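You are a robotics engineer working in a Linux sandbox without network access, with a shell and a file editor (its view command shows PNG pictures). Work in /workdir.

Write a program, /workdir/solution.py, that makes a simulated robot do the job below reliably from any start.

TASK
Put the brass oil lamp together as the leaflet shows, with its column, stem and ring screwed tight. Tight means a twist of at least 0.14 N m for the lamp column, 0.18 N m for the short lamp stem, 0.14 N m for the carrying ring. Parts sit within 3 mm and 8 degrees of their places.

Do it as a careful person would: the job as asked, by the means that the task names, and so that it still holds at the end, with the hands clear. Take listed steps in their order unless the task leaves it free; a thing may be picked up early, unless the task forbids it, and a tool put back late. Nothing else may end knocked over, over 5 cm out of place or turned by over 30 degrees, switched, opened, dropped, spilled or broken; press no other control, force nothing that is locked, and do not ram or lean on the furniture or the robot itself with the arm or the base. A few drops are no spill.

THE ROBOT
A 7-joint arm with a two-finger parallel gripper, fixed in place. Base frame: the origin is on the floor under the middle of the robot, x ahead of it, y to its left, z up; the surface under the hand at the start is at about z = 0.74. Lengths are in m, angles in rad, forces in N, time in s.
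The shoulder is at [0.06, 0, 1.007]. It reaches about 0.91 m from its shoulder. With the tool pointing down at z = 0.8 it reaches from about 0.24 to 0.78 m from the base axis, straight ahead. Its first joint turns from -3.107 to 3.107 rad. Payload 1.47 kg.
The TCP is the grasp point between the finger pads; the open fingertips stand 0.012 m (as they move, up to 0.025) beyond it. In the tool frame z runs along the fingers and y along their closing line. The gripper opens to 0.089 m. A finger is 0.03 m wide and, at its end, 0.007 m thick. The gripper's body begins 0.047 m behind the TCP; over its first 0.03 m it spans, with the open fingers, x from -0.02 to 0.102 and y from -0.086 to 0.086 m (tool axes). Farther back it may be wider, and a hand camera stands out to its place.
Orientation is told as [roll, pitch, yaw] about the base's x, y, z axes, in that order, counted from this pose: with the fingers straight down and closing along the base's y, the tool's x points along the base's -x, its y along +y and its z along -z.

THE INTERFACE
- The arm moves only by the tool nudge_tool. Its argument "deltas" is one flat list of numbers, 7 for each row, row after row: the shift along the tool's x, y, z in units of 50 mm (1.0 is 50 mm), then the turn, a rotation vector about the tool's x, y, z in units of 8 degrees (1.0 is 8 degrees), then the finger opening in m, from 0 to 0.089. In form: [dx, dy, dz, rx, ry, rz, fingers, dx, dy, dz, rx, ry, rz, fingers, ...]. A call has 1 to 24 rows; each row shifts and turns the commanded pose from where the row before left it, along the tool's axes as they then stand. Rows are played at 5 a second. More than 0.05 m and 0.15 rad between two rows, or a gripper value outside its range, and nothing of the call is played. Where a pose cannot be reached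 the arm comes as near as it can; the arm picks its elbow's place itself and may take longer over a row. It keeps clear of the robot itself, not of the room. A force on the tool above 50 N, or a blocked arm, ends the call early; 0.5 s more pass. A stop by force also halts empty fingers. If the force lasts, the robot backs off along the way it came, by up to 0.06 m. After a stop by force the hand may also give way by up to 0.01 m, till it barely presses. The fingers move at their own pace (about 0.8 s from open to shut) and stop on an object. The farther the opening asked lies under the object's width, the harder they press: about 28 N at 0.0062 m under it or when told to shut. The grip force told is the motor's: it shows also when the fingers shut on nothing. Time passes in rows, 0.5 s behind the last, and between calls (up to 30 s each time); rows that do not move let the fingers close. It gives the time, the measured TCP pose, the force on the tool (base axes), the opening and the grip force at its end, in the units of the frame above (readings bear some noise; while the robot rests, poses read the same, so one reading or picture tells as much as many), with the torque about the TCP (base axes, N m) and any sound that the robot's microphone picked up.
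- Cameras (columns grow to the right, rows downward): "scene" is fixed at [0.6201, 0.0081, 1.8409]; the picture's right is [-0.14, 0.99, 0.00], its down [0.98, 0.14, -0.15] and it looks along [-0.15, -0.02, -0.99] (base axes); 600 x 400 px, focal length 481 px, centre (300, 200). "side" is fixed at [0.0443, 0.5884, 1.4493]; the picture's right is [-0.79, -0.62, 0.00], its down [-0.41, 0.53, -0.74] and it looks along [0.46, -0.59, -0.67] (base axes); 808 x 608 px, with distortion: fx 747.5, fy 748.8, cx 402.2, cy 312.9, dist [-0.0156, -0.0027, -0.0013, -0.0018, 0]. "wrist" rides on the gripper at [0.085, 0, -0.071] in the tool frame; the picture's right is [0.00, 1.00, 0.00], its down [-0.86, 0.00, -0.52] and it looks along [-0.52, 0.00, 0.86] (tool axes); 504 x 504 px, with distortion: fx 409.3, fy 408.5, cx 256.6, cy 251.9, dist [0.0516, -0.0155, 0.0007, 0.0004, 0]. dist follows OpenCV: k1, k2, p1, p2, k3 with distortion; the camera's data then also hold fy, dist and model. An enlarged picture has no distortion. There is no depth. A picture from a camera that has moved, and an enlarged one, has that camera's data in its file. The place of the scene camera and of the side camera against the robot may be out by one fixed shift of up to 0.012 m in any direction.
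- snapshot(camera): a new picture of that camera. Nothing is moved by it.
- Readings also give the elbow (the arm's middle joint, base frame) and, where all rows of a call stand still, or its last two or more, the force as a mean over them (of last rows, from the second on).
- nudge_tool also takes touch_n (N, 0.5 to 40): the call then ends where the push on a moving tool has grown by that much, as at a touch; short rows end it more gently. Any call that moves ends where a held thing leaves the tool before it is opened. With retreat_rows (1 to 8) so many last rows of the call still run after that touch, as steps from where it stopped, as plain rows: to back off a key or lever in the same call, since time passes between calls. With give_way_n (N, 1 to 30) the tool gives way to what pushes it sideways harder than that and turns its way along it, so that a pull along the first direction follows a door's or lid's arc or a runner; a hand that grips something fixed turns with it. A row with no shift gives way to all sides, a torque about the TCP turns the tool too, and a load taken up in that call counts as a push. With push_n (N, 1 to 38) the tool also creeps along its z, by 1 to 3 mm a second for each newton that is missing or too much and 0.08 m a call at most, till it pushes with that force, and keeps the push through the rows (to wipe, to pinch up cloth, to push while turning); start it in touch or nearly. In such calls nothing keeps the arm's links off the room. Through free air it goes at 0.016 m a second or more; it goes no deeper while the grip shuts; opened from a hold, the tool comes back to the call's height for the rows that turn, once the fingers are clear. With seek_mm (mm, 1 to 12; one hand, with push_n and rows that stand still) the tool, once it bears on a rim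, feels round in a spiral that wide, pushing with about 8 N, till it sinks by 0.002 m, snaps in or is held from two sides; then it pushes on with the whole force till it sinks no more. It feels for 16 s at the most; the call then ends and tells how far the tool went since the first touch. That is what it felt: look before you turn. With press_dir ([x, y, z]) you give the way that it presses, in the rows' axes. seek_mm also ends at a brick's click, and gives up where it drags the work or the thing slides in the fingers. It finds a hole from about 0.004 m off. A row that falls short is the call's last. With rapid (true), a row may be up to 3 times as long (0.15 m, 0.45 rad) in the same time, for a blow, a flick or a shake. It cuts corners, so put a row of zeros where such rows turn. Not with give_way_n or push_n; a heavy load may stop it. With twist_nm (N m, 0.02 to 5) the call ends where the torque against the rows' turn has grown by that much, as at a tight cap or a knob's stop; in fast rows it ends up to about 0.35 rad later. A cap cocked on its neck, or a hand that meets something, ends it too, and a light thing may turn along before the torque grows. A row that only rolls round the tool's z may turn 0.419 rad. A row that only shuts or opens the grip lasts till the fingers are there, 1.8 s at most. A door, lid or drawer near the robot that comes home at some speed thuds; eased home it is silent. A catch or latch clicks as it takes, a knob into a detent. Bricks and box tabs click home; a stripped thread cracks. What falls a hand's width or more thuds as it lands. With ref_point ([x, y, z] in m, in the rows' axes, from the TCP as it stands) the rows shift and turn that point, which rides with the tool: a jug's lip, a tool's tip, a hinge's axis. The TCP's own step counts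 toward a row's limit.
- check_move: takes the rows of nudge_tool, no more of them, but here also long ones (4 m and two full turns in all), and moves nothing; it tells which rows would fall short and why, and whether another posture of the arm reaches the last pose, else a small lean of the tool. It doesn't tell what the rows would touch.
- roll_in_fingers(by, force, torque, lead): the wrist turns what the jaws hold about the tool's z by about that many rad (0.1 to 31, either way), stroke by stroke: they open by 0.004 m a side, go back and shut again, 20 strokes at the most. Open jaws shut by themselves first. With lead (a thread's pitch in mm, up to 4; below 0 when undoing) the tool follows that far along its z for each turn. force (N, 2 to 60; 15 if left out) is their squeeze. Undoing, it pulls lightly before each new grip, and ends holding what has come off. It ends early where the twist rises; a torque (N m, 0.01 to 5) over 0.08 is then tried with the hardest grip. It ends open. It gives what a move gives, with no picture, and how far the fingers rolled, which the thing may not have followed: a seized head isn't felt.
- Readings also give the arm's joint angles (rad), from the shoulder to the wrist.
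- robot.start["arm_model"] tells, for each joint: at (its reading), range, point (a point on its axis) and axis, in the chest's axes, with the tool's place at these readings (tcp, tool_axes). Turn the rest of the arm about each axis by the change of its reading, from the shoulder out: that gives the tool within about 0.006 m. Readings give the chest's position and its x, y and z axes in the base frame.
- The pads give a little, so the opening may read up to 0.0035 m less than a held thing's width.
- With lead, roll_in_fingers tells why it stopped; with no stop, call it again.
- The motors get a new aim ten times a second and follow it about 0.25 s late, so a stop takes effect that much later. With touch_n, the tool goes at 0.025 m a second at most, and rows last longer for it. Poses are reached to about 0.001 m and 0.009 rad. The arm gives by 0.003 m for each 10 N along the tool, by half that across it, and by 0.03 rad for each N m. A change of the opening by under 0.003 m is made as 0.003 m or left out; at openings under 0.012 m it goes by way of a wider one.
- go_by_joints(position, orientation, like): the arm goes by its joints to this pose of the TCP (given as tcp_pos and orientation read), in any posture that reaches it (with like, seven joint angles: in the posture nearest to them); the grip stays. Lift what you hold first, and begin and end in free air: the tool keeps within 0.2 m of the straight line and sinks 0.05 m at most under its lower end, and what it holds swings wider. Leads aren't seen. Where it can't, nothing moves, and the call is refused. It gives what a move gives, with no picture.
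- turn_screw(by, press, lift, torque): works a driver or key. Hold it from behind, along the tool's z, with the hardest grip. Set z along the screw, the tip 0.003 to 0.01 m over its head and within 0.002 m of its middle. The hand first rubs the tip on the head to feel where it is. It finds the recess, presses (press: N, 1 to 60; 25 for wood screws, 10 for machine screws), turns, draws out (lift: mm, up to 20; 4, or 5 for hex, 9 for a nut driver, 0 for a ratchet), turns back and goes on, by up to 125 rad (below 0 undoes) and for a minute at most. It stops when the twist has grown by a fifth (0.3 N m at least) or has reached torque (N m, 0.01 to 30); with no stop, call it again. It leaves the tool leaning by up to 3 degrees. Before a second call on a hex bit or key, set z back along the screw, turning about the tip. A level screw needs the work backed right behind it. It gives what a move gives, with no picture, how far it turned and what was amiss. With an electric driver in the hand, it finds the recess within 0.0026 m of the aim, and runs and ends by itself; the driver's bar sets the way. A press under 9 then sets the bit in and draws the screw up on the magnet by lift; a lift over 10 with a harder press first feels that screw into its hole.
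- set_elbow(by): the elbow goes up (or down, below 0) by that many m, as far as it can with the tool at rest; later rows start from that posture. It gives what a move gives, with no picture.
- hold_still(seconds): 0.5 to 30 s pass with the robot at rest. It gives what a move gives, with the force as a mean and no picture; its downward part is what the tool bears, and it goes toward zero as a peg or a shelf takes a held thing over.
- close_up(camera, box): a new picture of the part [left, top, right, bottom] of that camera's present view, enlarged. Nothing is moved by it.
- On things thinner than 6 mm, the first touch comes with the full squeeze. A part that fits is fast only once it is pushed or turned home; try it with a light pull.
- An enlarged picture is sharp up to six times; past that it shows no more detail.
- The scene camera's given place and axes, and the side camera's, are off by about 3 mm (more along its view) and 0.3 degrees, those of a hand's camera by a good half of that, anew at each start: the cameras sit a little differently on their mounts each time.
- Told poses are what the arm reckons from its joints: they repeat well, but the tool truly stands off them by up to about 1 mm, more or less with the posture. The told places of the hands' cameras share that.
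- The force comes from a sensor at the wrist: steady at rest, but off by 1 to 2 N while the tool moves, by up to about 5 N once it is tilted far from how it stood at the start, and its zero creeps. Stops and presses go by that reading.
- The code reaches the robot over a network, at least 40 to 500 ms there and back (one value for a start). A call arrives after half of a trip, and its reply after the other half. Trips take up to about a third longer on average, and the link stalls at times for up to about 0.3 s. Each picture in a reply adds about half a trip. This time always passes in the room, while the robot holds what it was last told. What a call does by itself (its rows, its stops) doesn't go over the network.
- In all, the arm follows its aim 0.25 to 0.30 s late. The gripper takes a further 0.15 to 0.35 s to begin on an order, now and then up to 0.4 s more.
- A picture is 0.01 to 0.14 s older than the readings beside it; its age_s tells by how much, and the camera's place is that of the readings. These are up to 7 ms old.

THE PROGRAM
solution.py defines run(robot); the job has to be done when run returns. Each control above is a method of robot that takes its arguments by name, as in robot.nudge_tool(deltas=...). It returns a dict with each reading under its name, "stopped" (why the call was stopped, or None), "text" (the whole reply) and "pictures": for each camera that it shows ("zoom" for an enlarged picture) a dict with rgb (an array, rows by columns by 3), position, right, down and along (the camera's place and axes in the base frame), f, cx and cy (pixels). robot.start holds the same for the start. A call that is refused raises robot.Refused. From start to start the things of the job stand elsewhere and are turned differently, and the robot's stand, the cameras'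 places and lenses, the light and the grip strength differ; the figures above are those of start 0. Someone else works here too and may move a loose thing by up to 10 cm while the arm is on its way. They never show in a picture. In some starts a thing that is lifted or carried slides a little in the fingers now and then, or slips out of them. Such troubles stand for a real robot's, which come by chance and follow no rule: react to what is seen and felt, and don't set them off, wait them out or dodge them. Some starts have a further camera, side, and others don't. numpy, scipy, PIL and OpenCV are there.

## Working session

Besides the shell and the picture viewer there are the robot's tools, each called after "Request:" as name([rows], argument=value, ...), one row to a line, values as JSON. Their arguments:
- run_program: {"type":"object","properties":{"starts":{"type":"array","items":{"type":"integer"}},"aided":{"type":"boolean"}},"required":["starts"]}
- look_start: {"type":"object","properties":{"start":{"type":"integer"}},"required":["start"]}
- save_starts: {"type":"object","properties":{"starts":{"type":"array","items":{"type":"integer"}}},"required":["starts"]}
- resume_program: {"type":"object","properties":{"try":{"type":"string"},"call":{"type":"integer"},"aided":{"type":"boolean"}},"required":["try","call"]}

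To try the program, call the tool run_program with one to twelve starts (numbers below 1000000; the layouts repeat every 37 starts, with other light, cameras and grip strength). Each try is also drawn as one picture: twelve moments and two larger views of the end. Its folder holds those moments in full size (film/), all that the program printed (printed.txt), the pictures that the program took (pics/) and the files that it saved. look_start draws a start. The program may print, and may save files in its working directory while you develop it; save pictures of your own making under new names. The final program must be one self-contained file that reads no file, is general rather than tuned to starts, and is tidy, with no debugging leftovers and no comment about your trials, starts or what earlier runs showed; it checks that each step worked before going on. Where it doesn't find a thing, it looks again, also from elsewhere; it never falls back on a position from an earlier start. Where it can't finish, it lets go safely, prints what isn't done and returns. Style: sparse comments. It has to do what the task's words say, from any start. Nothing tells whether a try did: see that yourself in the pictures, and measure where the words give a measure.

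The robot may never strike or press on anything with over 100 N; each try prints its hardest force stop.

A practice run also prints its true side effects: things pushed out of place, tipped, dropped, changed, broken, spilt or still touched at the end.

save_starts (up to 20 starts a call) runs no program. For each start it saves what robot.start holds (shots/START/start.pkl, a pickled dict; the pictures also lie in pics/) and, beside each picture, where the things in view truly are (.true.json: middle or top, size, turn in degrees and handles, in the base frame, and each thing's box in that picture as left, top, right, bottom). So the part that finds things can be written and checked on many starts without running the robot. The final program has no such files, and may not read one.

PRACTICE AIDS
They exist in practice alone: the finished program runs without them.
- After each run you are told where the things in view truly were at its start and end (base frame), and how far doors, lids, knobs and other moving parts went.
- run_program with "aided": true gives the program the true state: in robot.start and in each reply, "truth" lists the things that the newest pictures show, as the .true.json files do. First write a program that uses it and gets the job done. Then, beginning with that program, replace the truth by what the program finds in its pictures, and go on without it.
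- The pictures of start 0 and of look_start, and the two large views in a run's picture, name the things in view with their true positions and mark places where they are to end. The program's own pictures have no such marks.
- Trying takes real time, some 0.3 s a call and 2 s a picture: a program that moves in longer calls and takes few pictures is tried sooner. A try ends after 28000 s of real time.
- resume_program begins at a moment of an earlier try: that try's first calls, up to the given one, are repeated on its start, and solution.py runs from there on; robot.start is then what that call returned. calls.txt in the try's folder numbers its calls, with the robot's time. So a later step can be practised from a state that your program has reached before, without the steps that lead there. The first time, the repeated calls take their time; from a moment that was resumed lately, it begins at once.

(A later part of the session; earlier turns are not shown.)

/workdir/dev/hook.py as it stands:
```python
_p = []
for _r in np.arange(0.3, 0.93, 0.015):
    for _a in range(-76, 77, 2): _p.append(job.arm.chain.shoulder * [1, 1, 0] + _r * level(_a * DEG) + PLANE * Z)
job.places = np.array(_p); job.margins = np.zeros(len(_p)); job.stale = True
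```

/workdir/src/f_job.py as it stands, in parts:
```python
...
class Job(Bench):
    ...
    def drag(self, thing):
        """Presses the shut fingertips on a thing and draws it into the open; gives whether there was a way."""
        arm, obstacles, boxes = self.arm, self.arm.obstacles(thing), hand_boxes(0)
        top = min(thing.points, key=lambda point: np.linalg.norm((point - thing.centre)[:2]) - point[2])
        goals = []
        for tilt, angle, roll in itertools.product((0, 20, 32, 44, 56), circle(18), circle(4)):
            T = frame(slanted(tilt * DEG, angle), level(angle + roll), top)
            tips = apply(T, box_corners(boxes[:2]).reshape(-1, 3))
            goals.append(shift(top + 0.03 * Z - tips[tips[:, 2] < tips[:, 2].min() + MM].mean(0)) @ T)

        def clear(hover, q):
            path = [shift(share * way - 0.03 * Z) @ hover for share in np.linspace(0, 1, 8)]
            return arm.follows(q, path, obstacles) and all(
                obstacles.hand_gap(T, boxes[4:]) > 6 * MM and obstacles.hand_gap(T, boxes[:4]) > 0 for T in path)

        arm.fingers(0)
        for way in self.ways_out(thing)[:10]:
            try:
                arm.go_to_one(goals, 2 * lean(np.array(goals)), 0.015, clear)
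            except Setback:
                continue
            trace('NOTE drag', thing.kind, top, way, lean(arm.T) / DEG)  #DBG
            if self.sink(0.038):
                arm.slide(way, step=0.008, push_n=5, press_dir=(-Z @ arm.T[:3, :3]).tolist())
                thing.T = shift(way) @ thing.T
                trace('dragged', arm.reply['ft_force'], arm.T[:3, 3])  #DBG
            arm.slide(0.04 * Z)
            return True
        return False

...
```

```bash
cd /workdir && cat src/d_arm.py
```

```text
# ---------------------------------------------------------------- kinematics and clearance

# Balls round the arm: the joint they are measured from, the two joint axes they lie along, and how far (mm).
BALL = 0.05
LINK_BALLS = [(3, [3, 2], [(-50, 0), (0, 0), (40, 0), (30, -50), (0, -100)]),
              (3, [3, 4], [(-50, 50), (-40, 100), (-20, 150)]),
              (4, [3, 4], [(-35, -290), (0, -250), (0, -210), (0, -170)]),
              (4, [5, 4], [(0, -130), (0, -85), (0, -45), (-35, -90), (-45, -50), (-45, -5), (-10, 0), (22, 0)]),
              (6, [5, 6], [(5, -55), (8, -90)])]


class Chain:
    """The arm's kinematics, for many postures at once."""

    def __init__(self, start):
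        model, chest = start['arm_model'], np.array(start['chest position'])
        self.rest, self.pivots, self.axes = np.array(model['at']), chest + model['point'], unit(model['axis'])
        self.low, self.high = (np.array(model['range']) + [0.12, -0.12]).T
        self.tool = pose(Rotation.from_matrix(np.transpose(model['tool_axes'])).as_matrix(), chest + model['tcp'])
        self.cross = np.array([np.cross(np.eye(3), axis) for axis in self.axes])
        self.shoulder = self.pivots[0]

    def forward(self, Q):
        Q = np.atleast_2d(Q) - self.rest
        R, t = np.eye(3), np.zeros((len(Q), 3))
        axes, pivots = np.empty((2, len(Q), 7, 3))
        for i, K in enumerate(self.cross):
            axes[:, i], pivots[:, i] = R @ self.axes[i], R @ self.pivots[i] + t
            R = R @ (np.eye(3) + np.sin(Q[:, i, None, None]) * K + (1 - np.cos(Q[:, i, None, None])) * (K @ K))
            t = pivots[:, i] - R @ self.pivots[i]
        T = np.tile(np.eye(4), (len(Q), 1, 1))
        T[:, :3, :3], T[:, :3, 3] = R @ self.tool[:3, :3], R @ self.tool[:3, 3] + t
        return T, axes, pivots

    def solve(self, goals, Q, steps=30):
        """Postures near Q for these poses, and which of them get there."""
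        goals, Q = np.asarray(goals), np.array(Q, float)
        error, live = np.ones(len(Q)), np.arange(len(Q))
        for _ in range(steps):
            T, axes, pivots = self.forward(Q[live])
            miss = np.c_[goals[live, :3, 3] - T[:, :3, 3],
                         0.3 * rotvec(goals[live, :3, :3] @ T[:, :3, :3].transpose(0, 2, 1))]
            error[live] = np.linalg.norm(miss, axis=1)
            free = np.where((Q[live] <= self.low) | (Q[live] >= self.high), 0.2, 1.0)
            J = np.concatenate([np.cross(axes, T[:, None, :3, 3] - pivots), 0.3 * axes], 2) * free[..., None]
            d = (J @ np.linalg.solve(J.transpose(0, 2, 1) @ J + 4e-4 * np.eye(6), miss[..., None]))[..., 0] * free
            Q[live] = np.clip(Q[live] + d / np.maximum(1, abs(d).max(1, keepdims=True) / 0.45), self.low, self.high)
            live = live[error[live] > 0.3 * MM]
            if not len(live):
                break
        return Q, error < 1.0 * MM

    def strain(self, Q):
        stretched, folded = np.maximum(1.0 - Q[:, 3], 0), np.maximum(Q[:, 3] - 2.55, 0)
        limits = np.maximum(0.3 - np.minimum(Q - self.low, self.high - Q), 0).sum(1)
        bent_back = 1 - ramp(Q[:, 5], 0, 0.45)
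        return 0.7 * abs(Q[:, 2]) + 0.25 * abs(Q[:, 4]) + 4 * stretched + 3 * folded + 4 * limits + bent_back

    def near_enough(self, goals):
        out = goals[:, :3, 3] - 0.247 * goals[:, :3, 2] - self.shoulder
        along = (out * goals[:, :3, 2]).sum(1)
        return np.hypot(along, np.sqrt(np.maximum((out * out).sum(1) - along ** 2, 0)) - 0.076) < 0.645

    def postures(self, goals):
        """The easiest posture for each pose and its cost, which is infinite out of reach."""
        goals = np.asarray(goals)
        best, cost = np.zeros((len(goals), 7)), np.full(len(goals), np.inf)
        near = np.flatnonzero(self.near_enough(goals))
        if len(near):
            seeds = np.array([(0, 0.3, 0, 1.8, q5, q6, 0) for q5, q6 in ((0, 1.2), (1.3, 1.2), (-1.3, 1.2), (0, -0.6))])
            wanted, Q = np.repeat(goals[near], len(seeds), 0), np.tile(seeds, (len(near), 1))
            Q[:, 0] = heading((wanted[:, :3, 3] - 0.2 * wanted[:, :3, 2] - self.shoulder).T)
            gap = self.forward(Q)[0][:, :3, :3].transpose(0, 2, 1) @ wanted[:, :3, :3]
            Q[:, 6] = np.arctan2(gap[:, 1, 0] - gap[:, 0, 1], gap[:, 0, 0] + gap[:, 1, 1])
            Q, reached = self.solve(wanted, Q)
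            costs = np.where(reached & (Q[:, 3] > 0.55), self.strain(Q), np.inf).reshape(len(near), -1)
            best[near] = Q.reshape(len(near), -1, 7)[np.arange(len(near)), costs.argmin(1)]
            cost[near] = costs.min(1)
        return best, cost

    def links(self, Q):
        """Centres of the balls that cover the arm from the elbow to the wrist."""
        _, axes, pivots = self.forward(Q)
        balls = [pivots[:, at, None] + np.multiply(offsets, MM) @ axes[:, ways] for at, ways, offsets in LINK_BALLS]
        return np.concatenate(balls, 1)


def post(x, y, radius, top):
    return np.array([(x + radius * np.cos(a), y + radius * np.sin(a), z)
                     for a in circle(16) for z in np.arange(TABLE, top, 0.025)])


STAND = np.r_[post(0.06, 0, 0.08, 1.09), post(-0.10, 0.17, 0.028, 1.5)]


class Obstacles:
    """The table, the robot's own stand, these things, and the wall behind the leaflet."""

    def __init__(self, things):
        self.points = np.vstack([STAND] + [thing.points for thing in things])
        self.columns, self.tree = self.points.T.copy(), cKDTree(self.points)
        self.walls = [(t.T[:3, 0], max(0.88, t.T[:3, 0] @ t.T[:3, 3] + 0.17)) for t in things if t.kind == 'leaflet']

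    def room_gap(self, points):
        return min([points[:, 2].min() - TABLE] + [far - (points @ back).max() for back, far in self.walls])

    def hand_gap(self, T, boxes, limit=0.01):
        corners = apply(T, box_corners(boxes).reshape(-1, 3))
        inside = (self.columns > corners.min(0)[:, None] - limit) & (self.columns < corners.max(0)[:, None] + limit)
        near = apply(inverse(T), self.points[inside[0] & inside[1] & inside[2]])
        corners[:32, 2] += 2.2 * MM  # the fingers may come that much nearer to the table
        return min(self.room_gap(corners), box_distance(boxes, near, limit))

    def gap(self, points, limit=0.02):
        return min(limit, self.room_gap(points), self.tree.query(points, distance_upper_bound=limit)[0].min())

    def arm_gap(self, links):
        return self.gap(links.reshape(-1, 3), 0.15) - BALL


# ---------------------------------------------------------------- moving

OPEN = 0.089
ROOMY = 0.03
HAND_CAMERA = np.array([0.085, 0, -0.071])
SWIVELS = np.outer([-1.4, -0.7, 0.7, 1.4], [-0.6, 0, 1, 0, -0.5, 0, 0])


def tool_pose(reply):
    return pose(Rotation.from_euler('xyz', reply['orientation']).as_matrix(), reply['tcp_pos']) @ DOWN


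def camera_pose(shot):
    return frame(shot['along'], np.asarray(shot['right']), shot['position'])


class Arm:
    def __init__(self, robot, things):
        self.robot, self.things, self.cameras = robot, things, robot.start['pictures']
        self.reply, self.T = robot.start, tool_pose(robot.start)
        self.chain = Chain(robot.start)
        self.opening = min(self.width, OPEN)
        self.held, self.hold, self.held_width = None, None, 0.0
        told = camera_pose(self.cameras['wrist'])
        self.mount = pose((inverse(self.T) @ told)[:3, :3], HAND_CAMERA)
        self.offsets = [told[:3, 3] - apply(self.T, HAND_CAMERA)]
        self.lens = np.eye(4)
        self.shunned = []

    @property
    def q(self):
        return np.array(self.reply['joint angles'])

    @property
    def width(self):
        return self.reply['grip_width']

    def note(self, reply):
        self.reply, self.T = reply, tool_pose(reply)
        if reply['stopped']: trace('stopped:', reply['stopped'][:90], reply['ft_force'], reply['wrist_torque'])  #DBG
        if 'sound' in reply['text'] or 'heard' in reply['text']: trace('SOUND', reply['text'][-400:])  #DBG
        if self.held:
            self.held.T = self.T @ self.hold
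            if self.width < self.held_width - 6 * MM or 'left the' in (reply['stopped'] or ''):
                trace('DROP', reply['text'])  #DBG
                kind = self.held.kind
                self.things.remove(self.held)
                self.held = None
                raise Setback(f'the {kind} slipped out of the fingers')
        return reply['stopped']

    def obstacles(self, *left_out):
        return Obstacles([t for t in self.things if t is not self.held and t not in left_out])

    def play(self, rows, **options):
        """Plays rows (shift in m, turn in rad); gives why they were stopped, if they were."""
        rows = [[*np.divide(row[:3], 0.05), *np.divide(row[3:], 8 * DEG), self.opening] for row in rows]
        for part in np.array_split(np.array(rows), (len(rows) + 23) // 24):
            stopped = self.note(self.robot.nudge_tool(deltas=part.ravel().tolist(), **options))
            if stopped:
                return stopped
        return None

    def move(self, goal, step=0.02, rest=1, **options):
        start = self.T
        way, spin = goal[:3, 3] - start[:3, 3], rotvec(inverse(start) @ goal)
        n = int(max(np.linalg.norm(way) / step, np.linalg.norm(spin) / 0.1)) + 1
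        rows = [np.r_[way @ (start @ turn(spin * i / n))[:3, :3], spin] / n for i in range(n)]
        return self.play(rows + [np.zeros(6)] * rest, **options)

    def slide(self, way, **options):
        return self.move(shift(way) @ self.T, **options)

    def fingers(self, opening):
        self.opening = float(np.clip(opening, 0, OPEN))
        self.play([np.zeros(6)] * 2)

    def spread(self, opening):
        """Sets the empty fingers to this opening, unless they would come near something here."""
        if opening < self.width or self.obstacles().hand_gap(self.T, hand_boxes(opening)) > 8 * MM:
            self.fingers(opening)

    def gaps(self, Q, obstacles):
        """Yields the tool's place and the least clearance in each posture."""
        boxes = hand_boxes(self.width)
        load = apply(self.hold, self.held.shape.points[::3]) if self.held else None
        for T, links in zip(self.chain.forward(Q)[0], self.chain.links(Q)):
            gap = min(obstacles.hand_gap(T, boxes, ROOMY), obstacles.arm_gap(links))
            yield T[:3, 3], gap if load is None else min(gap, obstacles.gap(apply(T, load), ROOMY))

    def stages(self, a, b):
        coarse = self.chain.forward(np.linspace(a, b, 12))[0] @ np.array([[0, 0, 0.06, 1], [0.11, 0, -0.08, 1]]).T
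        return np.linspace(a, b, int(np.linalg.norm(np.diff(coarse, axis=0), axis=1).sum(0).max() / 0.015) + 2)

    def route(self, goal):
        """Postures that lead to the goal: straight, over the top, or by a random search from both ends."""
        obstacles, start, lift = self.obstacles(), self.q, -np.eye(7)[1]
        ends = list(self.gaps([start, goal], obstacles))

        def needed(place, room):
            return min(room, *(least - 2 * MM + 5 * room * np.linalg.norm(place - end) for end, least in ends))

        def free(*stops, room=ROOMY):
            return all(gap >= needed(place, room)
                       for a, b in zip(stops, stops[1:]) for place, gap in self.gaps(self.stages(a, b), obstacles))

        routes = [[]]
        for height in (0.12, 0.25, 0.45, 0.7):
            routes += [[(start + goal) / 2 + height * lift], [start + height * lift, goal + height * lift]]
        for vias in routes:
            if free(start, *vias, goal):
                return [*vias, goal]
        trees, rng = ([[start]], [[goal]]), np.random.default_rng(len(self.shunned))
        for i in range(1500):
            grown, other, room = trees[i % 2], trees[1 - i % 2], ROOMY * (1 - i / 2500)
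            path = grown[int(len(grown) * rng.random() ** 2)]
            step = rng.normal(0, 1, 7) * [1, 1, 0.3, 1.5, 1, 1.5, 1.5] + lift
            q = np.clip(path[-1] + step * rng.choice([0.07, 0.15, 0.3]), self.chain.low, self.chain.high)
            if len(path) < 4 and q[3] > 0.6 and free(path[-1], q, room=room):
                grown.append(path + [q])
                for branch in sorted(other, key=lambda branch: abs(branch[-1] - q).sum() + 0.5 * len(branch))[:2]:
                    if free(q, branch[-1], room=room):
                        stops = grown[-1] + branch[::-1]
                        return stops[::-1 if i % 2 else 1][1:]
        raise Setback('there is no free way for the arm')

    def swing(self, q, T=None, splits=2):
        """Goes by the joints, in stretches so short that the tool keeps near a straight line."""
        path = self.chain.forward(np.linspace(self.q, q, 15))[0][:, :3, 3]
        bow = np.linalg.norm(path - np.linspace(path[0], path[-1], 15), axis=1).max()
        if bow < 0.15 and path[:, 2].min() > min(path[0, 2], path[-1, 2]) - 0.035:
            goal = self.chain.forward(q)[0][0] if T is None else T
            angles = Rotation.from_matrix((goal @ DOWN)[:3, :3]).as_euler('xyz')
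            try:
                reply = self.robot.go_by_joints(position=goal[:3, 3].tolist(), orientation=angles.tolist(),
                                                like=q.tolist())
                if self.note(reply):
                    raise Setback(f'the arm was stopped on its way: {reply["stopped"]}')
                if abs(self.q - q).max() > 0.3: trace('NOTE posture', self.q, q)  #DBG
                return
            except self.robot.Refused as refusal:
                trace('NOTE refused', self.q, q, splits)  #DBG
                if not splits:
                    raise Setback(f'the arm refused a move: {refusal}')
                splits -= 1
        self.swing((self.q + q) / 2, None, splits)
        self.swing(q, T, splits)

    def travel(self, q, T=None):
        self.shunned.append(q)
        for via in self.route(q)[:-1]:
            self.swing(via)
        self.swing(q, T)
        self.shunned.pop()

    def reachable(self, goals, costs, obstacles, margin=0.02, batch=120):
        """Yields cost, index and posture of the poses that the arm reaches with its links clear, the cheapest first."""
        goals, costs = np.asarray(goals), np.asarray(costs, float)
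        order = [i for i in np.argsort(costs, kind='stable') if np.isfinite(costs[i])]
        order = np.array(order, int)[self.chain.near_enough(goals[order])]
        waiting = []

        def queue(chosen, Q, strain, swivelled):
            total = costs[chosen] + strain + 0.08 * abs(Q - self.q).sum(1)
            total += sum(1.5 * (abs(Q - q)[:, :6].max(1) < 0.4) for q in self.shunned)
            waiting.extend((*entry, swivelled) for entry in zip(total, chosen, Q) if np.isfinite(entry[0]))
            waiting.sort(key=lambda entry: entry[0])

        for first in range(0, len(order), batch):
            chosen = order[first:first + batch]
            queue(chosen, *self.chain.postures(goals[chosen]), False)
            bound = costs[order[first + batch]] + 0.6 if first + batch < len(order) else np.inf
            while waiting and waiting[0][0] <= bound:
                cost, i, q, swivelled = waiting.pop(0)
                gap = obstacles.arm_gap(self.chain.links(q))
                if gap >= margin:
                    yield cost, i, q
                elif gap > -0.03 and not swivelled:
                    Q, reached = self.chain.solve([goals[i]] * len(SWIVELS), q + SWIVELS)
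                    queue([i] * len(Q), Q, np.where(reached, self.chain.strain(Q) + 0.8, np.inf), True)

    def follows(self, q, goals, obstacles):
        """Whether the arm gets to all these poses from about this posture, with its links clear."""
        Q, reached = self.chain.solve(goals, [q] * len(goals), 15)
        return (reached.all() and Q[:, 3].min() > 0.5 and abs(Q - q).max() < 0.9
                and obstacles.arm_gap(self.chain.links(Q)) > 0.012)

    def go_near(self, q, T):
        """Travels to a pose, in a posture like this one."""
        Q, reached = self.chain.solve([T], [q])
        if not reached[0]:
            raise Setback('a pose is out of reach')
        self.travel(Q[0], T)

    def go_to_one(self, goals, costs, margin=0.025, test=None):
        """Travels to the best of these poses that is free."""
        obstacles, tries = self.obstacles(), 0
        for _, i, q in self.reachable(goals, costs, obstacles, margin):
            if next(self.gaps([q], obstacles))[1] >= margin and (test is None or test(goals[i], q)):
                try:
                    self.travel(q, goals[i])
                    return i
                except Setback:
                    tries += 1
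                    if tries > 4:
                        raise
        raise Setback('no free pose in reach')

    def shoot(self, camera, box):
        shot = self.robot.close_up(camera=camera, box=[int(v) for v in box])['pictures']['zoom']
        return Picture(shot['rgb'], camera_pose(shot), shot['f'], shot['cx'], shot['cy'])

    def picture(self, point=None, radius=None):
        """A picture from the hand, enlarged to this radius round the point."""
        camera = self.cameras['wrist']
        size = min(camera['rgb'].shape[:2])
        corner, side = np.zeros(2), size
        if point is not None:
            v = apply(inverse(self.T @ self.mount), point)
            side = int(np.clip(2 * camera['f'] * radius / max(v[2], 0.05), size / 5, size))
            middle = [camera['cx'], camera['cy']] + camera['f'] * v[:2] / max(v[2], 0.05)
            corner = np.clip(middle - side / 2, 0, size - side).astype(int)
        pic = self.shoot('wrist', [*corner, *(corner + side)])
        self.offsets.append(pic.eye - apply(self.T, HAND_CAMERA))
        told = shift(-np.median(self.offsets, axis=0)) @ pic.C
        pic.C, self.T = told @ self.lens, told @ inverse(self.mount)
        pic.tool = self.T  #DBG
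        if self.held:
            self.held.T, pic.cluttered = self.T @ self.hold, True
        boxes = hand_boxes(self.width + 1.5 * MM * bool(self.held))
        pic.blank(box_corners(boxes[:8]), self.T, int(0.008 * pic.f) + 1)
        return pic

    def scene_pictures(self):
        """The scene camera's view in four enlarged parts, with the arm left blank."""
        h, w = self.cameras['scene']['rgb'].shape[:2]
        pics = [self.shoot('scene', np.r_[corner, corner + 1] * [w, h, w, h] / 2) for corner in BOX_CORNERS[:4, 1:]]
        for pic in pics:
            blank_arm(pic, self.chain, self.q, self.T)
        return pics

    def look(self, point, distance, sights=(-Z,), test=None):
        """Brings the hand's camera to look at a point, as nearly along one of these directions as it can."""
        goals, costs = [], []
        directions = [-Z] + [slanted(a, b) for a in np.array([15, 30, 45, 60]) * DEG for b in circle(12)]
        for direction, roll, nearer in itertools.product(directions, circle(12), (1.0, 0.8)):
            eye = frame(direction, level(roll), point - direction * distance * nearer)
            goals.append(eye @ inverse(self.mount))
            costs.append(2.5 * np.arccos(np.clip(np.max(sights @ direction), -1, 1)) + 3 * (1 - nearer))
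        try:
            self.go_to_one(goals, costs, test=test)
        except Setback:
            self.go_to_one(goals, costs, margin=0.015)


def blank_arm(pic, chain, q, T):
    pivots = chain.forward(q)[2][0]
    joints = [pivots[0] - 0.27 * Z, pivots[0], pivots[2], pivots[3], pivots[4], apply(T, -0.25 * Z)]
    ball = unit([v for v in itertools.product((-1, 0, 1), repeat=3) if any(v)])
    pic.blank([np.r_[a + r * ball, b + r * ball] for a, b, r in zip(joints, joints[1:], (0.08, 0.1, 0.1, 0.11, 0.08))])
    pic.blank(box_corners(hand_boxes(OPEN) + [-0.012, 0.012]), T)
```

```bash
cd /workdir && sed -i 's/self.sink(0.038)/self.sink(0.046)/' src/f_job.py && : > dev/hook.py && cat dev/resume.txt; python3 dev/build.py dev/dbg.py && awk 'length>120 && !/#DBG/' src/*.py; cat dev/dbg.py; cat src/e_plan.py
```

```text
/workdir/runs/058_start40/state_264.pkl
import os, pickle, time
np.set_printoptions(precision=3, suppress=True, linewidth=200)
_J = {'n': 0, 'job': None}
def _fmt(x):
    if isinstance(x, (float, np.floating)): return '%.4g' % x
    if isinstance(x, (list, tuple)) and x and all(isinstance(v, (float, np.floating)) for v in x): return str(np.array(x))
    return str(x)
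def trace(*a, pic=None, things=(), job=None):
    if job is not None:
        _J['job'] = job; return
    j = _J['job']
    if j is None: return
    tag = ''
    if pic is not None:
        _J['n'] += 1; tag = '#%d' % _J['n']
        os.makedirs('dbg', exist_ok=True)
        im = (255 * (pic.rgb[:, :, ::-1] / 255.) ** 0.8).astype(np.uint8)
        im[pic.seen == 0] = im[pic.seen == 0] // 2 + np.array([50, 0, 0], np.uint8)
        for t in things:
            c = edge_clues(pic, t, list(things) + [o for o in j.things if o.kind != t.kind or np.linalg.norm(o.centre - t.centre) > 0.02], 1.5 * MM)
            if c:
                for u, r in zip(pic.project(c[0]), c[2]):
                    cv2.circle(im, (int(u[0] * 8), int(u[1] * 8)), 6, (255, 0, 255) if r else (255, 255, 0), -1, cv2.LINE_AA, 3)
        cv2.imwrite('dbg/%03d_%s.jpg' % (_J['n'], '_'.join(str(x).replace(' ', '') for x in a[:2] if isinstance(x, str))), im)
        if pic.tool is not None:
            pickle.dump(dict(jpg=cv2.imencode('.png', pic.rgb)[1], C=pic.C, f=pic.f, middle=pic.middle, seen=np.packbits(pic.seen), tool=pic.tool,
                             shown=[(t.kind, t.T) for t in things], all=[(t.kind, t.T, t.fitted) for t in j.things]), open('dbg/%03d.pkl' % _J['n'], 'wb'))
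    print('%6.1f c%d' % (j.arm.reply['time_s'], _J.get('calls', 0)), ' '.join(_fmt(x) for x in a), tag, file=open('trace.txt', 'a'), flush=True)
class _Counted:
    def __init__(s, r): s.__dict__['r'] = r
    def __getattr__(s, n):
        v = getattr(s.r, n)
        if n in ('start', 'Refused'): return v
        def call(**k):
            out = v(**k); _J['calls'] = _J.get('calls', 0) + 1; return out
        return call
_step = Job.step
def _saving(self):
    a = self.arm
    robot, a.robot = a.robot, None
    cams, a.cameras = a.cameras, {k: dict(v, rgb=np.zeros(v['rgb'].shape[:2] + (0,), np.uint8)) for k, v in a.cameras.items()}
    shapes = [t.shape for t in self.things]
    for t in self.things: t.shape = None
    enc = lambda o: None if o is None else dict(o.__dict__)
    pickle.dump(dict(things=[enc(t) for t in self.things], arm={k: v for k, v in a.__dict__.items() if k not in ('things', 'chain', 'held')}, chain=enc(a.chain),
                     held=self.things.index(a.held) if a.held else None, grasp=self.grasp and {k: v for k, v in self.grasp.__dict__.items() if k != 'seat'},
                     vetted=[i for i, t in enumerate(self.things) if t in self.vetted], rest={k: v for k, v in self.__dict__.items() if k not in ('things', 'arm', 'grasp', 'vetted')}, calls=_J.get('calls', 0), n=_J['n']), open('state_%d.pkl' % _J.get('calls', 0), 'wb'))
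    for t, s in zip(self.things, shapes): t.shape = s
    a.robot, a.cameras = robot, cams
    trace('--')
    return _step(self)
Job.step = _saving
def _restore(path, robot):
    S = pickle.load(open(path, 'rb'))
    def make(c, d):
        o = c.__new__(c); o.__dict__.update(d); return o
    job = make(Job, S['rest']); job.things = [make(Thing, dict(d, shape=SHAPES[d['kind']])) for d in S['things']]
    job.vetted = [job.things[i] for i in S.get('vetted', [])]
    job.grasp = S['grasp'] and make(Grasp, S['grasp'])
    job.arm = make(Arm, dict(S['arm'], things=job.things, chain=make(Chain, S['chain']), robot=robot, held=None if S['held'] is None else job.things[S['held']]))
    _J['calls'], _J['n'] = S['calls'], S['n']
    return job
_run = run
def run(robot):
    robot = _Counted(robot)
    if robot.start['time_s'] < 0.5: return _run(robot)
    job = _restore(open('/workdir/dev/resume.txt').read().strip(), robot)
    trace(job=job)
    job.__dict__.setdefault('inspected', False); job.arm.__dict__.setdefault('shunned', [])
    if os.path.exists('/workdir/dev/hook.py'): exec(open("/workdir/dev/hook.py").read(), globals(), dict(job=job))
    _t0 = job.arm.reply['time_s']
    print(job.work())
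# ---------------------------------------------------------------- choosing grasps

# For each part: the middle of a grip (its y is the closing line), its width, its number of turns about z, its price.
SIDEWAYS = turn(90 * DEG * X)
GRIPS = {
    'foot': [(shift(29 * MM * Z), 36, 24, 0)],
    'column': [(shift(32 * MM * Z), 35, 36, 0)],
    'font': [(shift(28 * MM * Z), 80, 2, 0), (shift(31.5 * MM * Z), 17, 24, 0.3)],
    'lid': [(shift(17 * MM * Z), 24, 24, 0)],
    'stem': [(shift(26 * MM * Z), 27, 36, 0), (shift(31 * MM * Z) @ SIDEWAYS, 62, 2, 2)],
    'ring': [(shift(42 * MM * Z) @ SIDEWAYS @ turn(90 * DEG * Z), 47.5, 2, 0),
             (shift(42 * MM * Z) @ SIDEWAYS, 47.5, 12, 2), (shift(33 * MM * Z) @ SIDEWAYS, 66, 2, 2)],
    'wick holder': [(shift(20.5 * MM * Z), 15, 24, 0)],
    'shade': [(shift(78 * MM * Z) @ turn(90 * DEG * Z), 56, 2, 0), (shift(82 * MM * Z), 2, 2, 3)],
    'flat shade': [(shift(57 * MM * Z) @ turn(90 * DEG * Z), 54.3, 2, 0)],
}
# Where on the pad the middle of the grip lies: across it, and behind the tip.
PAD_PLACES = [*itertools.product((0, -4, 4, -8, 8, -11, 11), (3.5, 5, 6.5, 8, 11, 14)),
              (-12.5, 2.5), (12.5, 2.5), (-14, 1), (14, 1)]
PAD_PLACES = sorted(((x * MM, d * MM, 8 / min(d, 15 - abs(x)) - 0.7) for x, d in PAD_PLACES),
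                    key=lambda place: place[2] + 20 * abs(place[0]))
BACK_OFF = 0.05


class Grasp:
    """G is the tool's pose in the part's frame, pad the grip's place on the pads, and q the arm's posture."""

    def __init__(self, G, width, opening, pad, q):
        self.G, self.width, self.opening, self.pad, self.q = G, width, opening, pad, q
        self.shut, self.open = hand_boxes(width), hand_boxes(opening)

    def suits(self, thing):
        points = apply(inverse(self.G), thing.shape.points)
        checks = [(self.shut[:4], 0, -0.4), (self.shut[4:], 0, 1.5)] + [(self.open, d, 2) for d in (0, 0.012, 0.025)]
        return all(box_distance(boxes, points + back * Z, 3 * MM) > least * MM for boxes, back, least in checks)

    def gap(self, T, obstacles, enough):
        """The clearance of the hand as it shuts at T, and on its way there or back."""
        gap = obstacles.hand_gap(T, self.shut)
        for back in (0, 0.012, 0.03, BACK_OFF):
            if gap >= enough:
                gap = min(gap, obstacles.hand_gap(T @ shift(-back * Z), self.open))
        return gap


def tightness(gap):
    return 150 * max(0.007 - gap, 0)


def lean(T):
    return np.arccos(np.clip(-T[..., 2, 2], -1, 1))


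def grasps(arm, thing, obstacles, shallow=False):
    """Yields the ways to take a thing, the easiest first: cost, and grasps that differ only on the pads."""
    pad_places = [place for place in PAD_PLACES if place[1] > 3 * MM or shallow or thing.flat]
    ways = []
    for middle, width, spins, price in GRIPS['flat shade' if thing.flat else thing.kind]:
        for spin, pitch in itertools.product(circle(spins), circle(36)):
            G = middle @ turn(spin * Z) @ turn(pitch * Y) @ DOWN
            T = thing.T @ G
            if lean(T) < 63 * DEG and abs(T[2, 1]) < 0.45:
                ways.append((G, width * MM, price + 0.6 * lean(T) + 4 * abs(T[2, 1])))
                if price > 1 and 0.04 < abs(T[2, 1]) < 0.2:
                    lower_pad = apply(T, -np.sign(T[2, 1]) * width / 2 * MM * Y)
                    levelled = about(lower_pad, swung(T[:3, 1], unit(T[:3, 1] * [1, 1, 0]))) @ T
                    ways.append((inverse(thing.T) @ levelled, width * MM, ways[-1][2] + 0.2))
    if not ways:
        return
    goals = [thing.T @ G @ shift(-0.02 * Z) for G, _, _ in ways]
    for cost, i, q in arm.reachable(goals, [way[2] for way in ways], obstacles):
        G, width, _ = ways[i]
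        found = []
        for (x, depth, price), spare in itertools.product(pad_places, (0.015, 0.008)):
            if len(found) > 7 or (found and found[-1][1].pad == (x, depth)):
                continue
            shifted = G @ shift((-x, 0, depth - fingertip(width)))
            room = apply(thing.T @ shifted, box_corners(hand_boxes(width)[:2]))[..., 2].min() - TABLE
            if room < (0.3 if thing.flat else 1.0) * MM:
                continue
            grasp = Grasp(shifted, width, min(width + spare, OPEN), (x, depth), q)
            gap = grasp.gap(thing.T @ grasp.G, obstacles, 2.5 * MM)
            if gap >= 2.5 * MM and grasp.suits(thing):
                found.append((price + tightness(gap + 2 * MM) + 40 * (0.015 - spare), grasp))
        if found:
            yield cost, found


def grasp_cost(arm, thing, obstacles):
    return min([cost + min(price for price, _ in choices)
                for cost, choices in itertools.islice(grasps(arm, thing, obstacles), 6)], default=np.inf)


class Seat:
    """Where a part is let go (T); how far above that it first meets what takes it, and how far it may fall."""

    def __init__(self, T, entry, fall=0.0, price=0.0):
        self.T, self.entry, self.fall, self.price = T, entry, fall, price
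        self.q = None

    def above(self, height):
        return shift(height * Z) @ self.T


HOVER = 0.012
STANDOFF = 0.04


def best_placing(arm, choices, seats, obstacles, limit=np.inf):
    """The cheapest way to bring the thing to one of the seats with one of these grasps: cost, grasp, seat."""
    goals = np.array([seat.above(seat.entry) @ choices[0][1].G for seat in seats])
    prices = np.where(lean(goals) < 100 * DEG, [seat.price for seat in seats] + 0.5 * lean(goals), np.inf)
    best = (limit, None, None)
    for cost, i, q in arm.reachable(goals, prices, obstacles, 0.02 + seats[0].entry / 2):
        seat = seats[i]
        if cost + min(price for price, _ in choices) >= best[0]:
            break
        for price, grasp in choices:
            if cost + price >= best[0]:
                continue
            low = seat.above(seat.fall) @ grasp.G
            gap = grasp.gap(low, obstacles, 1.5 * MM)
            for height in np.arange(0.012, seat.entry + STANDOFF, 0.012):
                if gap >= 1.5 * MM:
                    gap = min(gap, obstacles.hand_gap(shift(height * Z) @ low, grasp.shut))
            ends = [low, seat.above(seat.entry + STANDOFF) @ grasp.G, low @ shift(-BACK_OFF * Z)]
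            if gap >= 1.5 * MM and cost + price + tightness(gap) < best[0] and arm.follows(q, ends, obstacles):
                best = (cost + price + tightness(gap), grasp, seat)
                seat.q = q
    return best


def plan(arm, thing, seats, tried=(), shallow=False):
    """A grasp that brings the thing to one of the seats, or None. Grasps like those tried before cost more."""
    obstacles = arm.obstacles(thing)
    best, weighed, rivals = (np.inf, None, None), {}, 0
    for cost, choices in itertools.islice(grasps(arm, thing, obstacles, shallow), 150 if seats else 0):
        if cost + 0.8 > best[0] or rivals > 12:
            break
        rivals += best[1] is not None
        first = choices[0][1]
        T = thing.T @ first.G
        cost += sum(1.5 * (np.linalg.norm(rotvec(inverse(T) @ old)) < 0.3) for old in tried)
        if not arm.follows(first.q, [T, T @ shift(-BACK_OFF * Z), shift(0.04 * Z) @ T], obstacles):
            continue
        fresh = []
        for price, grasp in choices:
            key = (grasp.opening, *np.round(grasp.G[2 if thing.kind in ROUND else slice(3)], 3).ravel())
            if cost + price < weighed.get(key, np.inf):
                weighed[key] = cost + price
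                fresh.append((price, grasp))
        if fresh:
            price, grasp, seat = best_placing(arm, fresh, seats, obstacles, best[0] - cost)
            if grasp:
                best = (cost + price, grasp, seat)
    trace('plan', thing.kind, best[0], rivals)  #DBG
    if best[1]: best[1].seat = best[2]  #DBG
    return best[1]
```

Request:
run_program(starts=[77,85,53,43,45,55])

```text
start 77: the program ran to its end; ended at 1030 s after 571 calls; force stops 0; side effects: none; picture: runs/060_start77/film.png
truly, at the start (base frame, m): lamp foot middle [0.54, 0.274, 0.762], turned 141.0 degrees; four-beaked oil font middle [0.33, 0.39, 0.758], turned -51.0 degrees; wick holder middle [0.597, 0.426, 0.758], turned 101.0 degrees; wick holder middle [0.313, 0.544, 0.758], turned 104.0 degrees; wick holder middle [0.436, 0.582, 0.747], turned -46.0 degrees; wick holder middle [0.643, 0.569, 0.758], turned -129.0 degrees; font lid middle [0.191, 0.69, 0.75], turned 148.0 degrees; lamp shade middle [0.654, 0.121, 0.793], turned -46.0 degrees; lamp shade middle [0.717, 0.056, 0.793], turned -46.0 degrees; lamp column middle [0.756, 0.244, 0.757], turned -91.0 degrees; short lamp stem middle [0.674, 0.382, 0.754], turned 90.0 degrees; carrying ring middle [0.836, 0.279, 0.75], turned 42.0 degrees
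truly, at the end (base frame, m): lamp foot middle [0.538, 0.275, 0.762], turned 142.0 degrees; four-beaked oil font middle [0.538, 0.274, 0.85], turned -143.0 degrees; wick holder middle [0.461, 0.286, 0.875], turned 118.0 degrees; wick holder middle [0.615, 0.263, 0.875], turned 62.0 degrees; wick holder middle [0.527, 0.197, 0.875], turned -159.0 degrees; wick holder middle [0.55, 0.352, 0.875], turned 149.0 degrees; font lid middle [0.539, 0.275, 0.876], turned 79.0 degrees; lamp shade middle [0.591, 0.314, 0.9], turned -53.0 degrees; lamp shade middle [0.485, 0.235, 0.9], turned -53.0 degrees; lamp column middle [0.538, 0.275, 0.835], turned 1.0 degrees; short lamp stem middle [0.538, 0.275, 0.917], turned 134.0 degrees; carrying ring middle [0.538, 0.275, 0.969], turned 44.0 degrees; shade block middle [0.685, 0.089, 0.751], turned -46.0 degrees
The column is tight at 0.23 N m.
The stem is tight at 0.32 N m.
The ring is tight at 0.31 N m.

start 85: the program ran to its end; ended at 848 s after 599 calls; force stops 0; side effects: none; picture: runs/060_start85/film.png
truly, at the start (base frame, m): lamp foot middle [0.401, -0.22, 0.762], turned 26.0 degrees; four-beaked oil font middle [0.43, 0.03, 0.758], turned -90.0 degrees; wick holder middle [0.314, 0.184, 0.758], turned -110.0 degrees; wick holder middle [0.643, 0.06, 0.758], turned -159.0 degrees; wick holder middle [0.45, -0.078, 0.758], turned -108.0 degrees; wick holder middle [0.649, -0.246, 0.758], turned 116.0 degrees; font lid middle [0.462, 0.163, 0.75], turned -85.0 degrees; lamp shade middle [0.421, -0.38, 0.793], turned -117.0 degrees; lamp shade middle [0.38, -0.46, 0.793], turned -117.0 degrees; lamp column middle [0.648, -0.106, 0.756], turned -41.0 degrees; short lamp stem middle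 [0.67, -0.344, 0.754], turned 28.0 degrees; carrying ring middle [0.584, -0.411, 0.76], turned 92.0 degrees; shade block middle [0.4, -0.42, 0.751], turned -117.0 degrees; peg board middle [0.569, -0.492, 0.751], turned -103.0 degrees; leaflet middle [0.851, -0.212, 0.873], turned -93.0 degrees; wick block middle [0.59, 0.08, 0.749], turned -90.0 degrees
truly, at the end (base frame, m): lamp foot middle [0.406, -0.224, 0.762], turned 12.0 degrees; four-beaked oil font middle [0.407, -0.224, 0.85], turned -141.0 degrees; wick holder middle [0.415, -0.146, 0.875], turned -170.0 degrees; wick holder middle [0.485, -0.233, 0.875], turned 101.0 degrees; wick holder middle [0.399, -0.302, 0.875], turned -169.0 degrees; wick holder middle [0.33, -0.216, 0.875], turned 96.0 degrees; font lid middle [0.406, -0.225, 0.876], turned -180.0 degrees; lamp shade middle [0.458, -0.183, 0.9], turned -51.0 degrees; lamp shade middle [0.355, -0.266, 0.9], turned 129.0 degrees; lamp column middle [0.406, -0.224, 0.835], turned 36.0 degrees; short lamp stem middle [0.406, -0.224, 0.917], turned -35.0 degrees; carrying ring middle [0.406, -0.224, 0.969], turned 163.0 degrees; shade block middle [0.4, -0.42, 0.751], turned -117.0 degrees
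The column is tight at 0.25 N m.
The stem is tight at 0.31 N m.
The ring is tight at 0.32 N m.

start 53: the program ran to its end; ended at 782 s after 548 calls; force stops 0; side effects: none; picture: runs/060_start53/film.png
truly, at the start (base frame, m): lamp foot middle [0.393, -0.155, 0.762], turned -171.0 degrees; four-beaked oil font middle [0.61, -0.093, 0.758], turned 9.0 degrees; wick holder middle [0.495, 0.095, 0.758], turned -17.0 degrees; wick holder middle [0.489, 0.279, 0.758], turned 60.0 degrees; wick holder middle [0.367, -0.019, 0.758], turned 118.0 degrees; wick holder middle [0.461, -0.031, 0.758], turned 72.0 degrees; font lid middle [0.39, 0.082, 0.75], turned 113.0 degrees; lamp shade middle [0.394, -0.302, 0.793], turned -92.0 degrees; lamp shade middle [0.39, -0.391, 0.793], turned -92.0 degrees; lamp column middle [0.556, -0.26, 0.756], turned 104.0 degrees; short lamp stem middle [0.673, -0.404, 0.754], turned -17.0 degrees; carrying ring middle [0.541, -0.553, 0.748], turned -5.0 degrees; wick block middle [0.59, 0.13, 0.749], turned -90.0 degrees; shade block middle [0.392, -0.347, 0.751], turned -92.0 degrees
truly, at the end (base frame, m): lamp foot middle [0.363, -0.107, 0.762], turned -174.0 degrees; four-beaked oil font middle [0.363, -0.108, 0.85], turned 67.0 degrees; wick holder middle [0.393, -0.18, 0.875], turned -90.0 degrees; wick holder middle [0.291, -0.137, 0.875], turned -53.0 degrees; wick holder middle [0.334, -0.035, 0.875], turned 85.0 degrees; wick holder middle [0.436, -0.078, 0.875], turned 79.0 degrees; font lid middle [0.363, -0.108, 0.876], turned 77.0 degrees; lamp shade middle [0.389, -0.047, 0.9], turned -23.0 degrees; lamp shade middle [0.338, -0.168, 0.9], turned 157.0 degrees; lamp column middle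 [0.363, -0.107, 0.835], turned 64.0 degrees; short lamp stem middle [0.363, -0.107, 0.917], turned -74.0 degrees; carrying ring middle [0.363, -0.107, 0.969], turned -167.0 degrees; shade block middle [0.392, -0.346, 0.751], turned -92.0 degrees
Setback: the foot was not seen from all round.
The column is tight at 0.24 N m.
Setback: the font has shifted in the fingers.
The stem is tight at 0.31 N m.
Setback: the ring cannot be made out.
The ring is tight at 0.37 N m.
Setback: the shade has shifted in the fingers.
Setback: the shade has shifted in the fingers.

start 43: the program ran to its end; ended at 1237 s after 808 calls; force stops 0; side effects: none; picture: runs/060_start43/film.png
truly, at the start (base frame, m): lamp foot middle [0.477, -0.04, 0.762], turned -90.0 degrees; four-beaked oil font middle [0.4, 0.183, 0.758], turned -109.0 degrees; wick holder middle [0.535, 0.325, 0.758], turned -2.0 degrees; wick holder middle [0.674, 0.147, 0.758], turned 74.0 degrees; wick holder middle [0.654, -0.042, 0.758], turned -16.0 degrees; wick holder middle [0.628, 0.123, 0.758], turned -55.0 degrees; font lid middle [0.419, 0.434, 0.75], turned 48.0 degrees; lamp shade middle [0.447, -0.211, 0.793], turned -91.0 degrees; lamp shade middle [0.446, -0.301, 0.793], turned -91.0 degrees; lamp column middle [0.373, -0.273, 0.761], turned 179.0 degrees; short lamp stem middle [0.622, -0.416, 0.754], turned -145.0 degrees; carrying ring middle [0.531, -0.513, 0.748], turned -46.0 degrees; wick block middle [0.59, 0.23, 0.749], turned -90.0 degrees
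truly, at the end (base frame, m): lamp foot middle [0.477, -0.04, 0.762], turned -91.0 degrees; four-beaked oil font middle [0.477, -0.041, 0.85], turned -96.0 degrees; wick holder middle [0.537, 0.009, 0.875], turned -36.0 degrees; wick holder middle [0.416, -0.09, 0.875], turned 39.0 degrees; wick holder middle [0.527, -0.101, 0.875], turned 9.0 degrees; wick holder middle [0.428, 0.019, 0.875], turned -72.0 degrees; font lid middle [0.477, -0.04, 0.876], turned -18.0 degrees; lamp shade middle [0.471, -0.107, 0.9], turned -5.0 degrees; lamp shade middle [0.484, 0.025, 0.9], turned 174.0 degrees; lamp column middle [0.477, -0.04, 0.835], turned -31.0 degrees; short lamp stem middle [0.477, -0.04, 0.917], turned -127.0 degrees; carrying ring middle [0.477, -0.04, 0.969], turned -32.0 degrees; shade block middle [0.447, -0.256, 0.751], turned -91.0 degrees
Setback: no column is to be found.
Setback: the column does not sit in its place.
Setback: the column slipped out of the fingers.
Setback: the column cannot be made out.
Setback: no column is to be found.
Setback: the column does not sit in its place.
The column is tight at 0.24 N m.
Setback: the stem cannot be made out.
The stem is tight at 0.31 N m.
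Setback: the ring has shifted in the fingers.
The ring is tight at 0.45 N m.

start 45: the program ran to its end; ended at 775 s after 493 calls; force stops 0; side effects: none; picture: runs/060_start45/film.png
truly, at the start (base frame, m): lamp foot middle [0.518, -0.218, 0.762], turned 67.0 degrees; four-beaked oil font middle [0.456, 0.018, 0.758], turned 53.0 degrees; wick holder middle [0.644, -0.119, 0.758], turned -47.0 degrees; wick holder middle [0.651, 0.197, 0.758], turned 147.0 degrees; wick holder middle [0.586, -0.02, 0.758], turned -84.0 degrees; wick holder middle [0.643, 0.242, 0.758], turned -128.0 degrees; font lid middle [0.566, 0.366, 0.75], turned 76.0 degrees; lamp shade middle [0.396, -0.378, 0.793], turned -77.0 degrees; lamp shade middle [0.417, -0.466, 0.793], turned -77.0 degrees; lamp column middle [0.695, -0.043, 0.756], turned 107.0 degrees; short lamp stem middle [0.36, -0.226, 0.753], turned -156.0 degrees; carrying ring middle [0.673, -0.341, 0.748], turned -169.0 degrees; wick block middle [0.59, 0.13, 0.749], turned -90.0 degrees
truly, at the end (base frame, m): lamp foot middle [0.518, -0.218, 0.762], turned 67.0 degrees; four-beaked oil font middle [0.518, -0.217, 0.85], turned 98.0 degrees; wick holder middle [0.58, -0.264, 0.875], turned -49.0 degrees; wick holder middle [0.471, -0.28, 0.875], turned 125.0 degrees; wick holder middle [0.565, -0.155, 0.875], turned -107.0 degrees; wick holder middle [0.455, -0.17, 0.875], turned -151.0 degrees; font lid middle [0.518, -0.218, 0.876], turned 9.0 degrees; lamp shade middle [0.508, -0.152, 0.9], turned 8.0 degrees; lamp shade middle [0.527, -0.283, 0.9], turned -172.0 degrees; lamp column middle [0.518, -0.218, 0.835], turned 125.0 degrees; short lamp stem middle [0.518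, -0.218, 0.917], turned -176.0 degrees; carrying ring middle [0.518, -0.218, 0.969], turned 155.0 degrees; shade block middle [0.406, -0.422, 0.751], turned -77.0 degrees; peg board middle [0.56, -0.45, 0.751], turned -90.0 degrees
The column is tight at 0.24 N m.
The stem is tight at 0.25 N m.
The ring is tight at 0.33 N m.

start 55: the program ran to its end; ended at 748 s after 531 calls; force stops 0; side effects: none; picture: runs/060_start55/film.png
truly, at the start (base frame, m): lamp foot middle [0.534, 0.162, 0.762], turned -11.0 degrees; four-beaked oil font middle [0.292, 0.359, 0.758], turned 140.0 degrees; wick holder middle [0.471, 0.351, 0.758], turned 106.0 degrees; wick holder middle [0.367, 0.44, 0.758], turned 0.0 degrees; wick holder middle [0.458, 0.6, 0.758], turned 42.0 degrees; wick holder middle [0.591, 0.406, 0.758], turned 68.0 degrees; font lid middle [0.192, 0.539, 0.75], turned 104.0 degrees; lamp shade middle [0.635, 0.022, 0.793], turned -20.0 degrees; lamp shade middle [0.72, -0.009, 0.793], turned -20.0 degrees; lamp column middle [0.854, 0.084, 0.769], turned -42.0 degrees; short lamp stem middle [0.786, -0.059, 0.754], turned 26.0 degrees; carrying ring middle [0.627, -0.103, 0.748], turned -124.0 degrees; wick block middle [0.396, 0.509, 0.749], turned -45.0 degrees
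truly, at the end (base frame, m): lamp foot middle [0.534, 0.162, 0.762], turned -11.0 degrees; four-beaked oil font middle [0.535, 0.162, 0.85], turned 83.0 degrees; wick holder middle [0.486, 0.223, 0.875], turned 109.0 degrees; wick holder middle [0.596, 0.21, 0.875], turned -37.0 degrees; wick holder middle [0.474, 0.113, 0.875], turned -35.0 degrees; wick holder middle [0.583, 0.101, 0.875], turned 51.0 degrees; font lid middle [0.535, 0.162, 0.876], turned 45.0 degrees; lamp shade middle [0.527, 0.097, 0.9], turned -7.0 degrees; lamp shade middle [0.543, 0.227, 0.9], turned 173.0 degrees; lamp column middle [0.534, 0.162, 0.835], turned 0.0 degrees; short lamp stem middle [0.534, 0.162, 0.917], turned 44.0 degrees; carrying ring middle [0.534, 0.162, 0.969], turned -178.0 degrees; shade block middle [0.678, 0.007, 0.751], turned -20.0 degrees
The column is tight at 0.24 N m.
The stem is tight at 0.31 N m.
The ring is tight at 0.37 N m.
```

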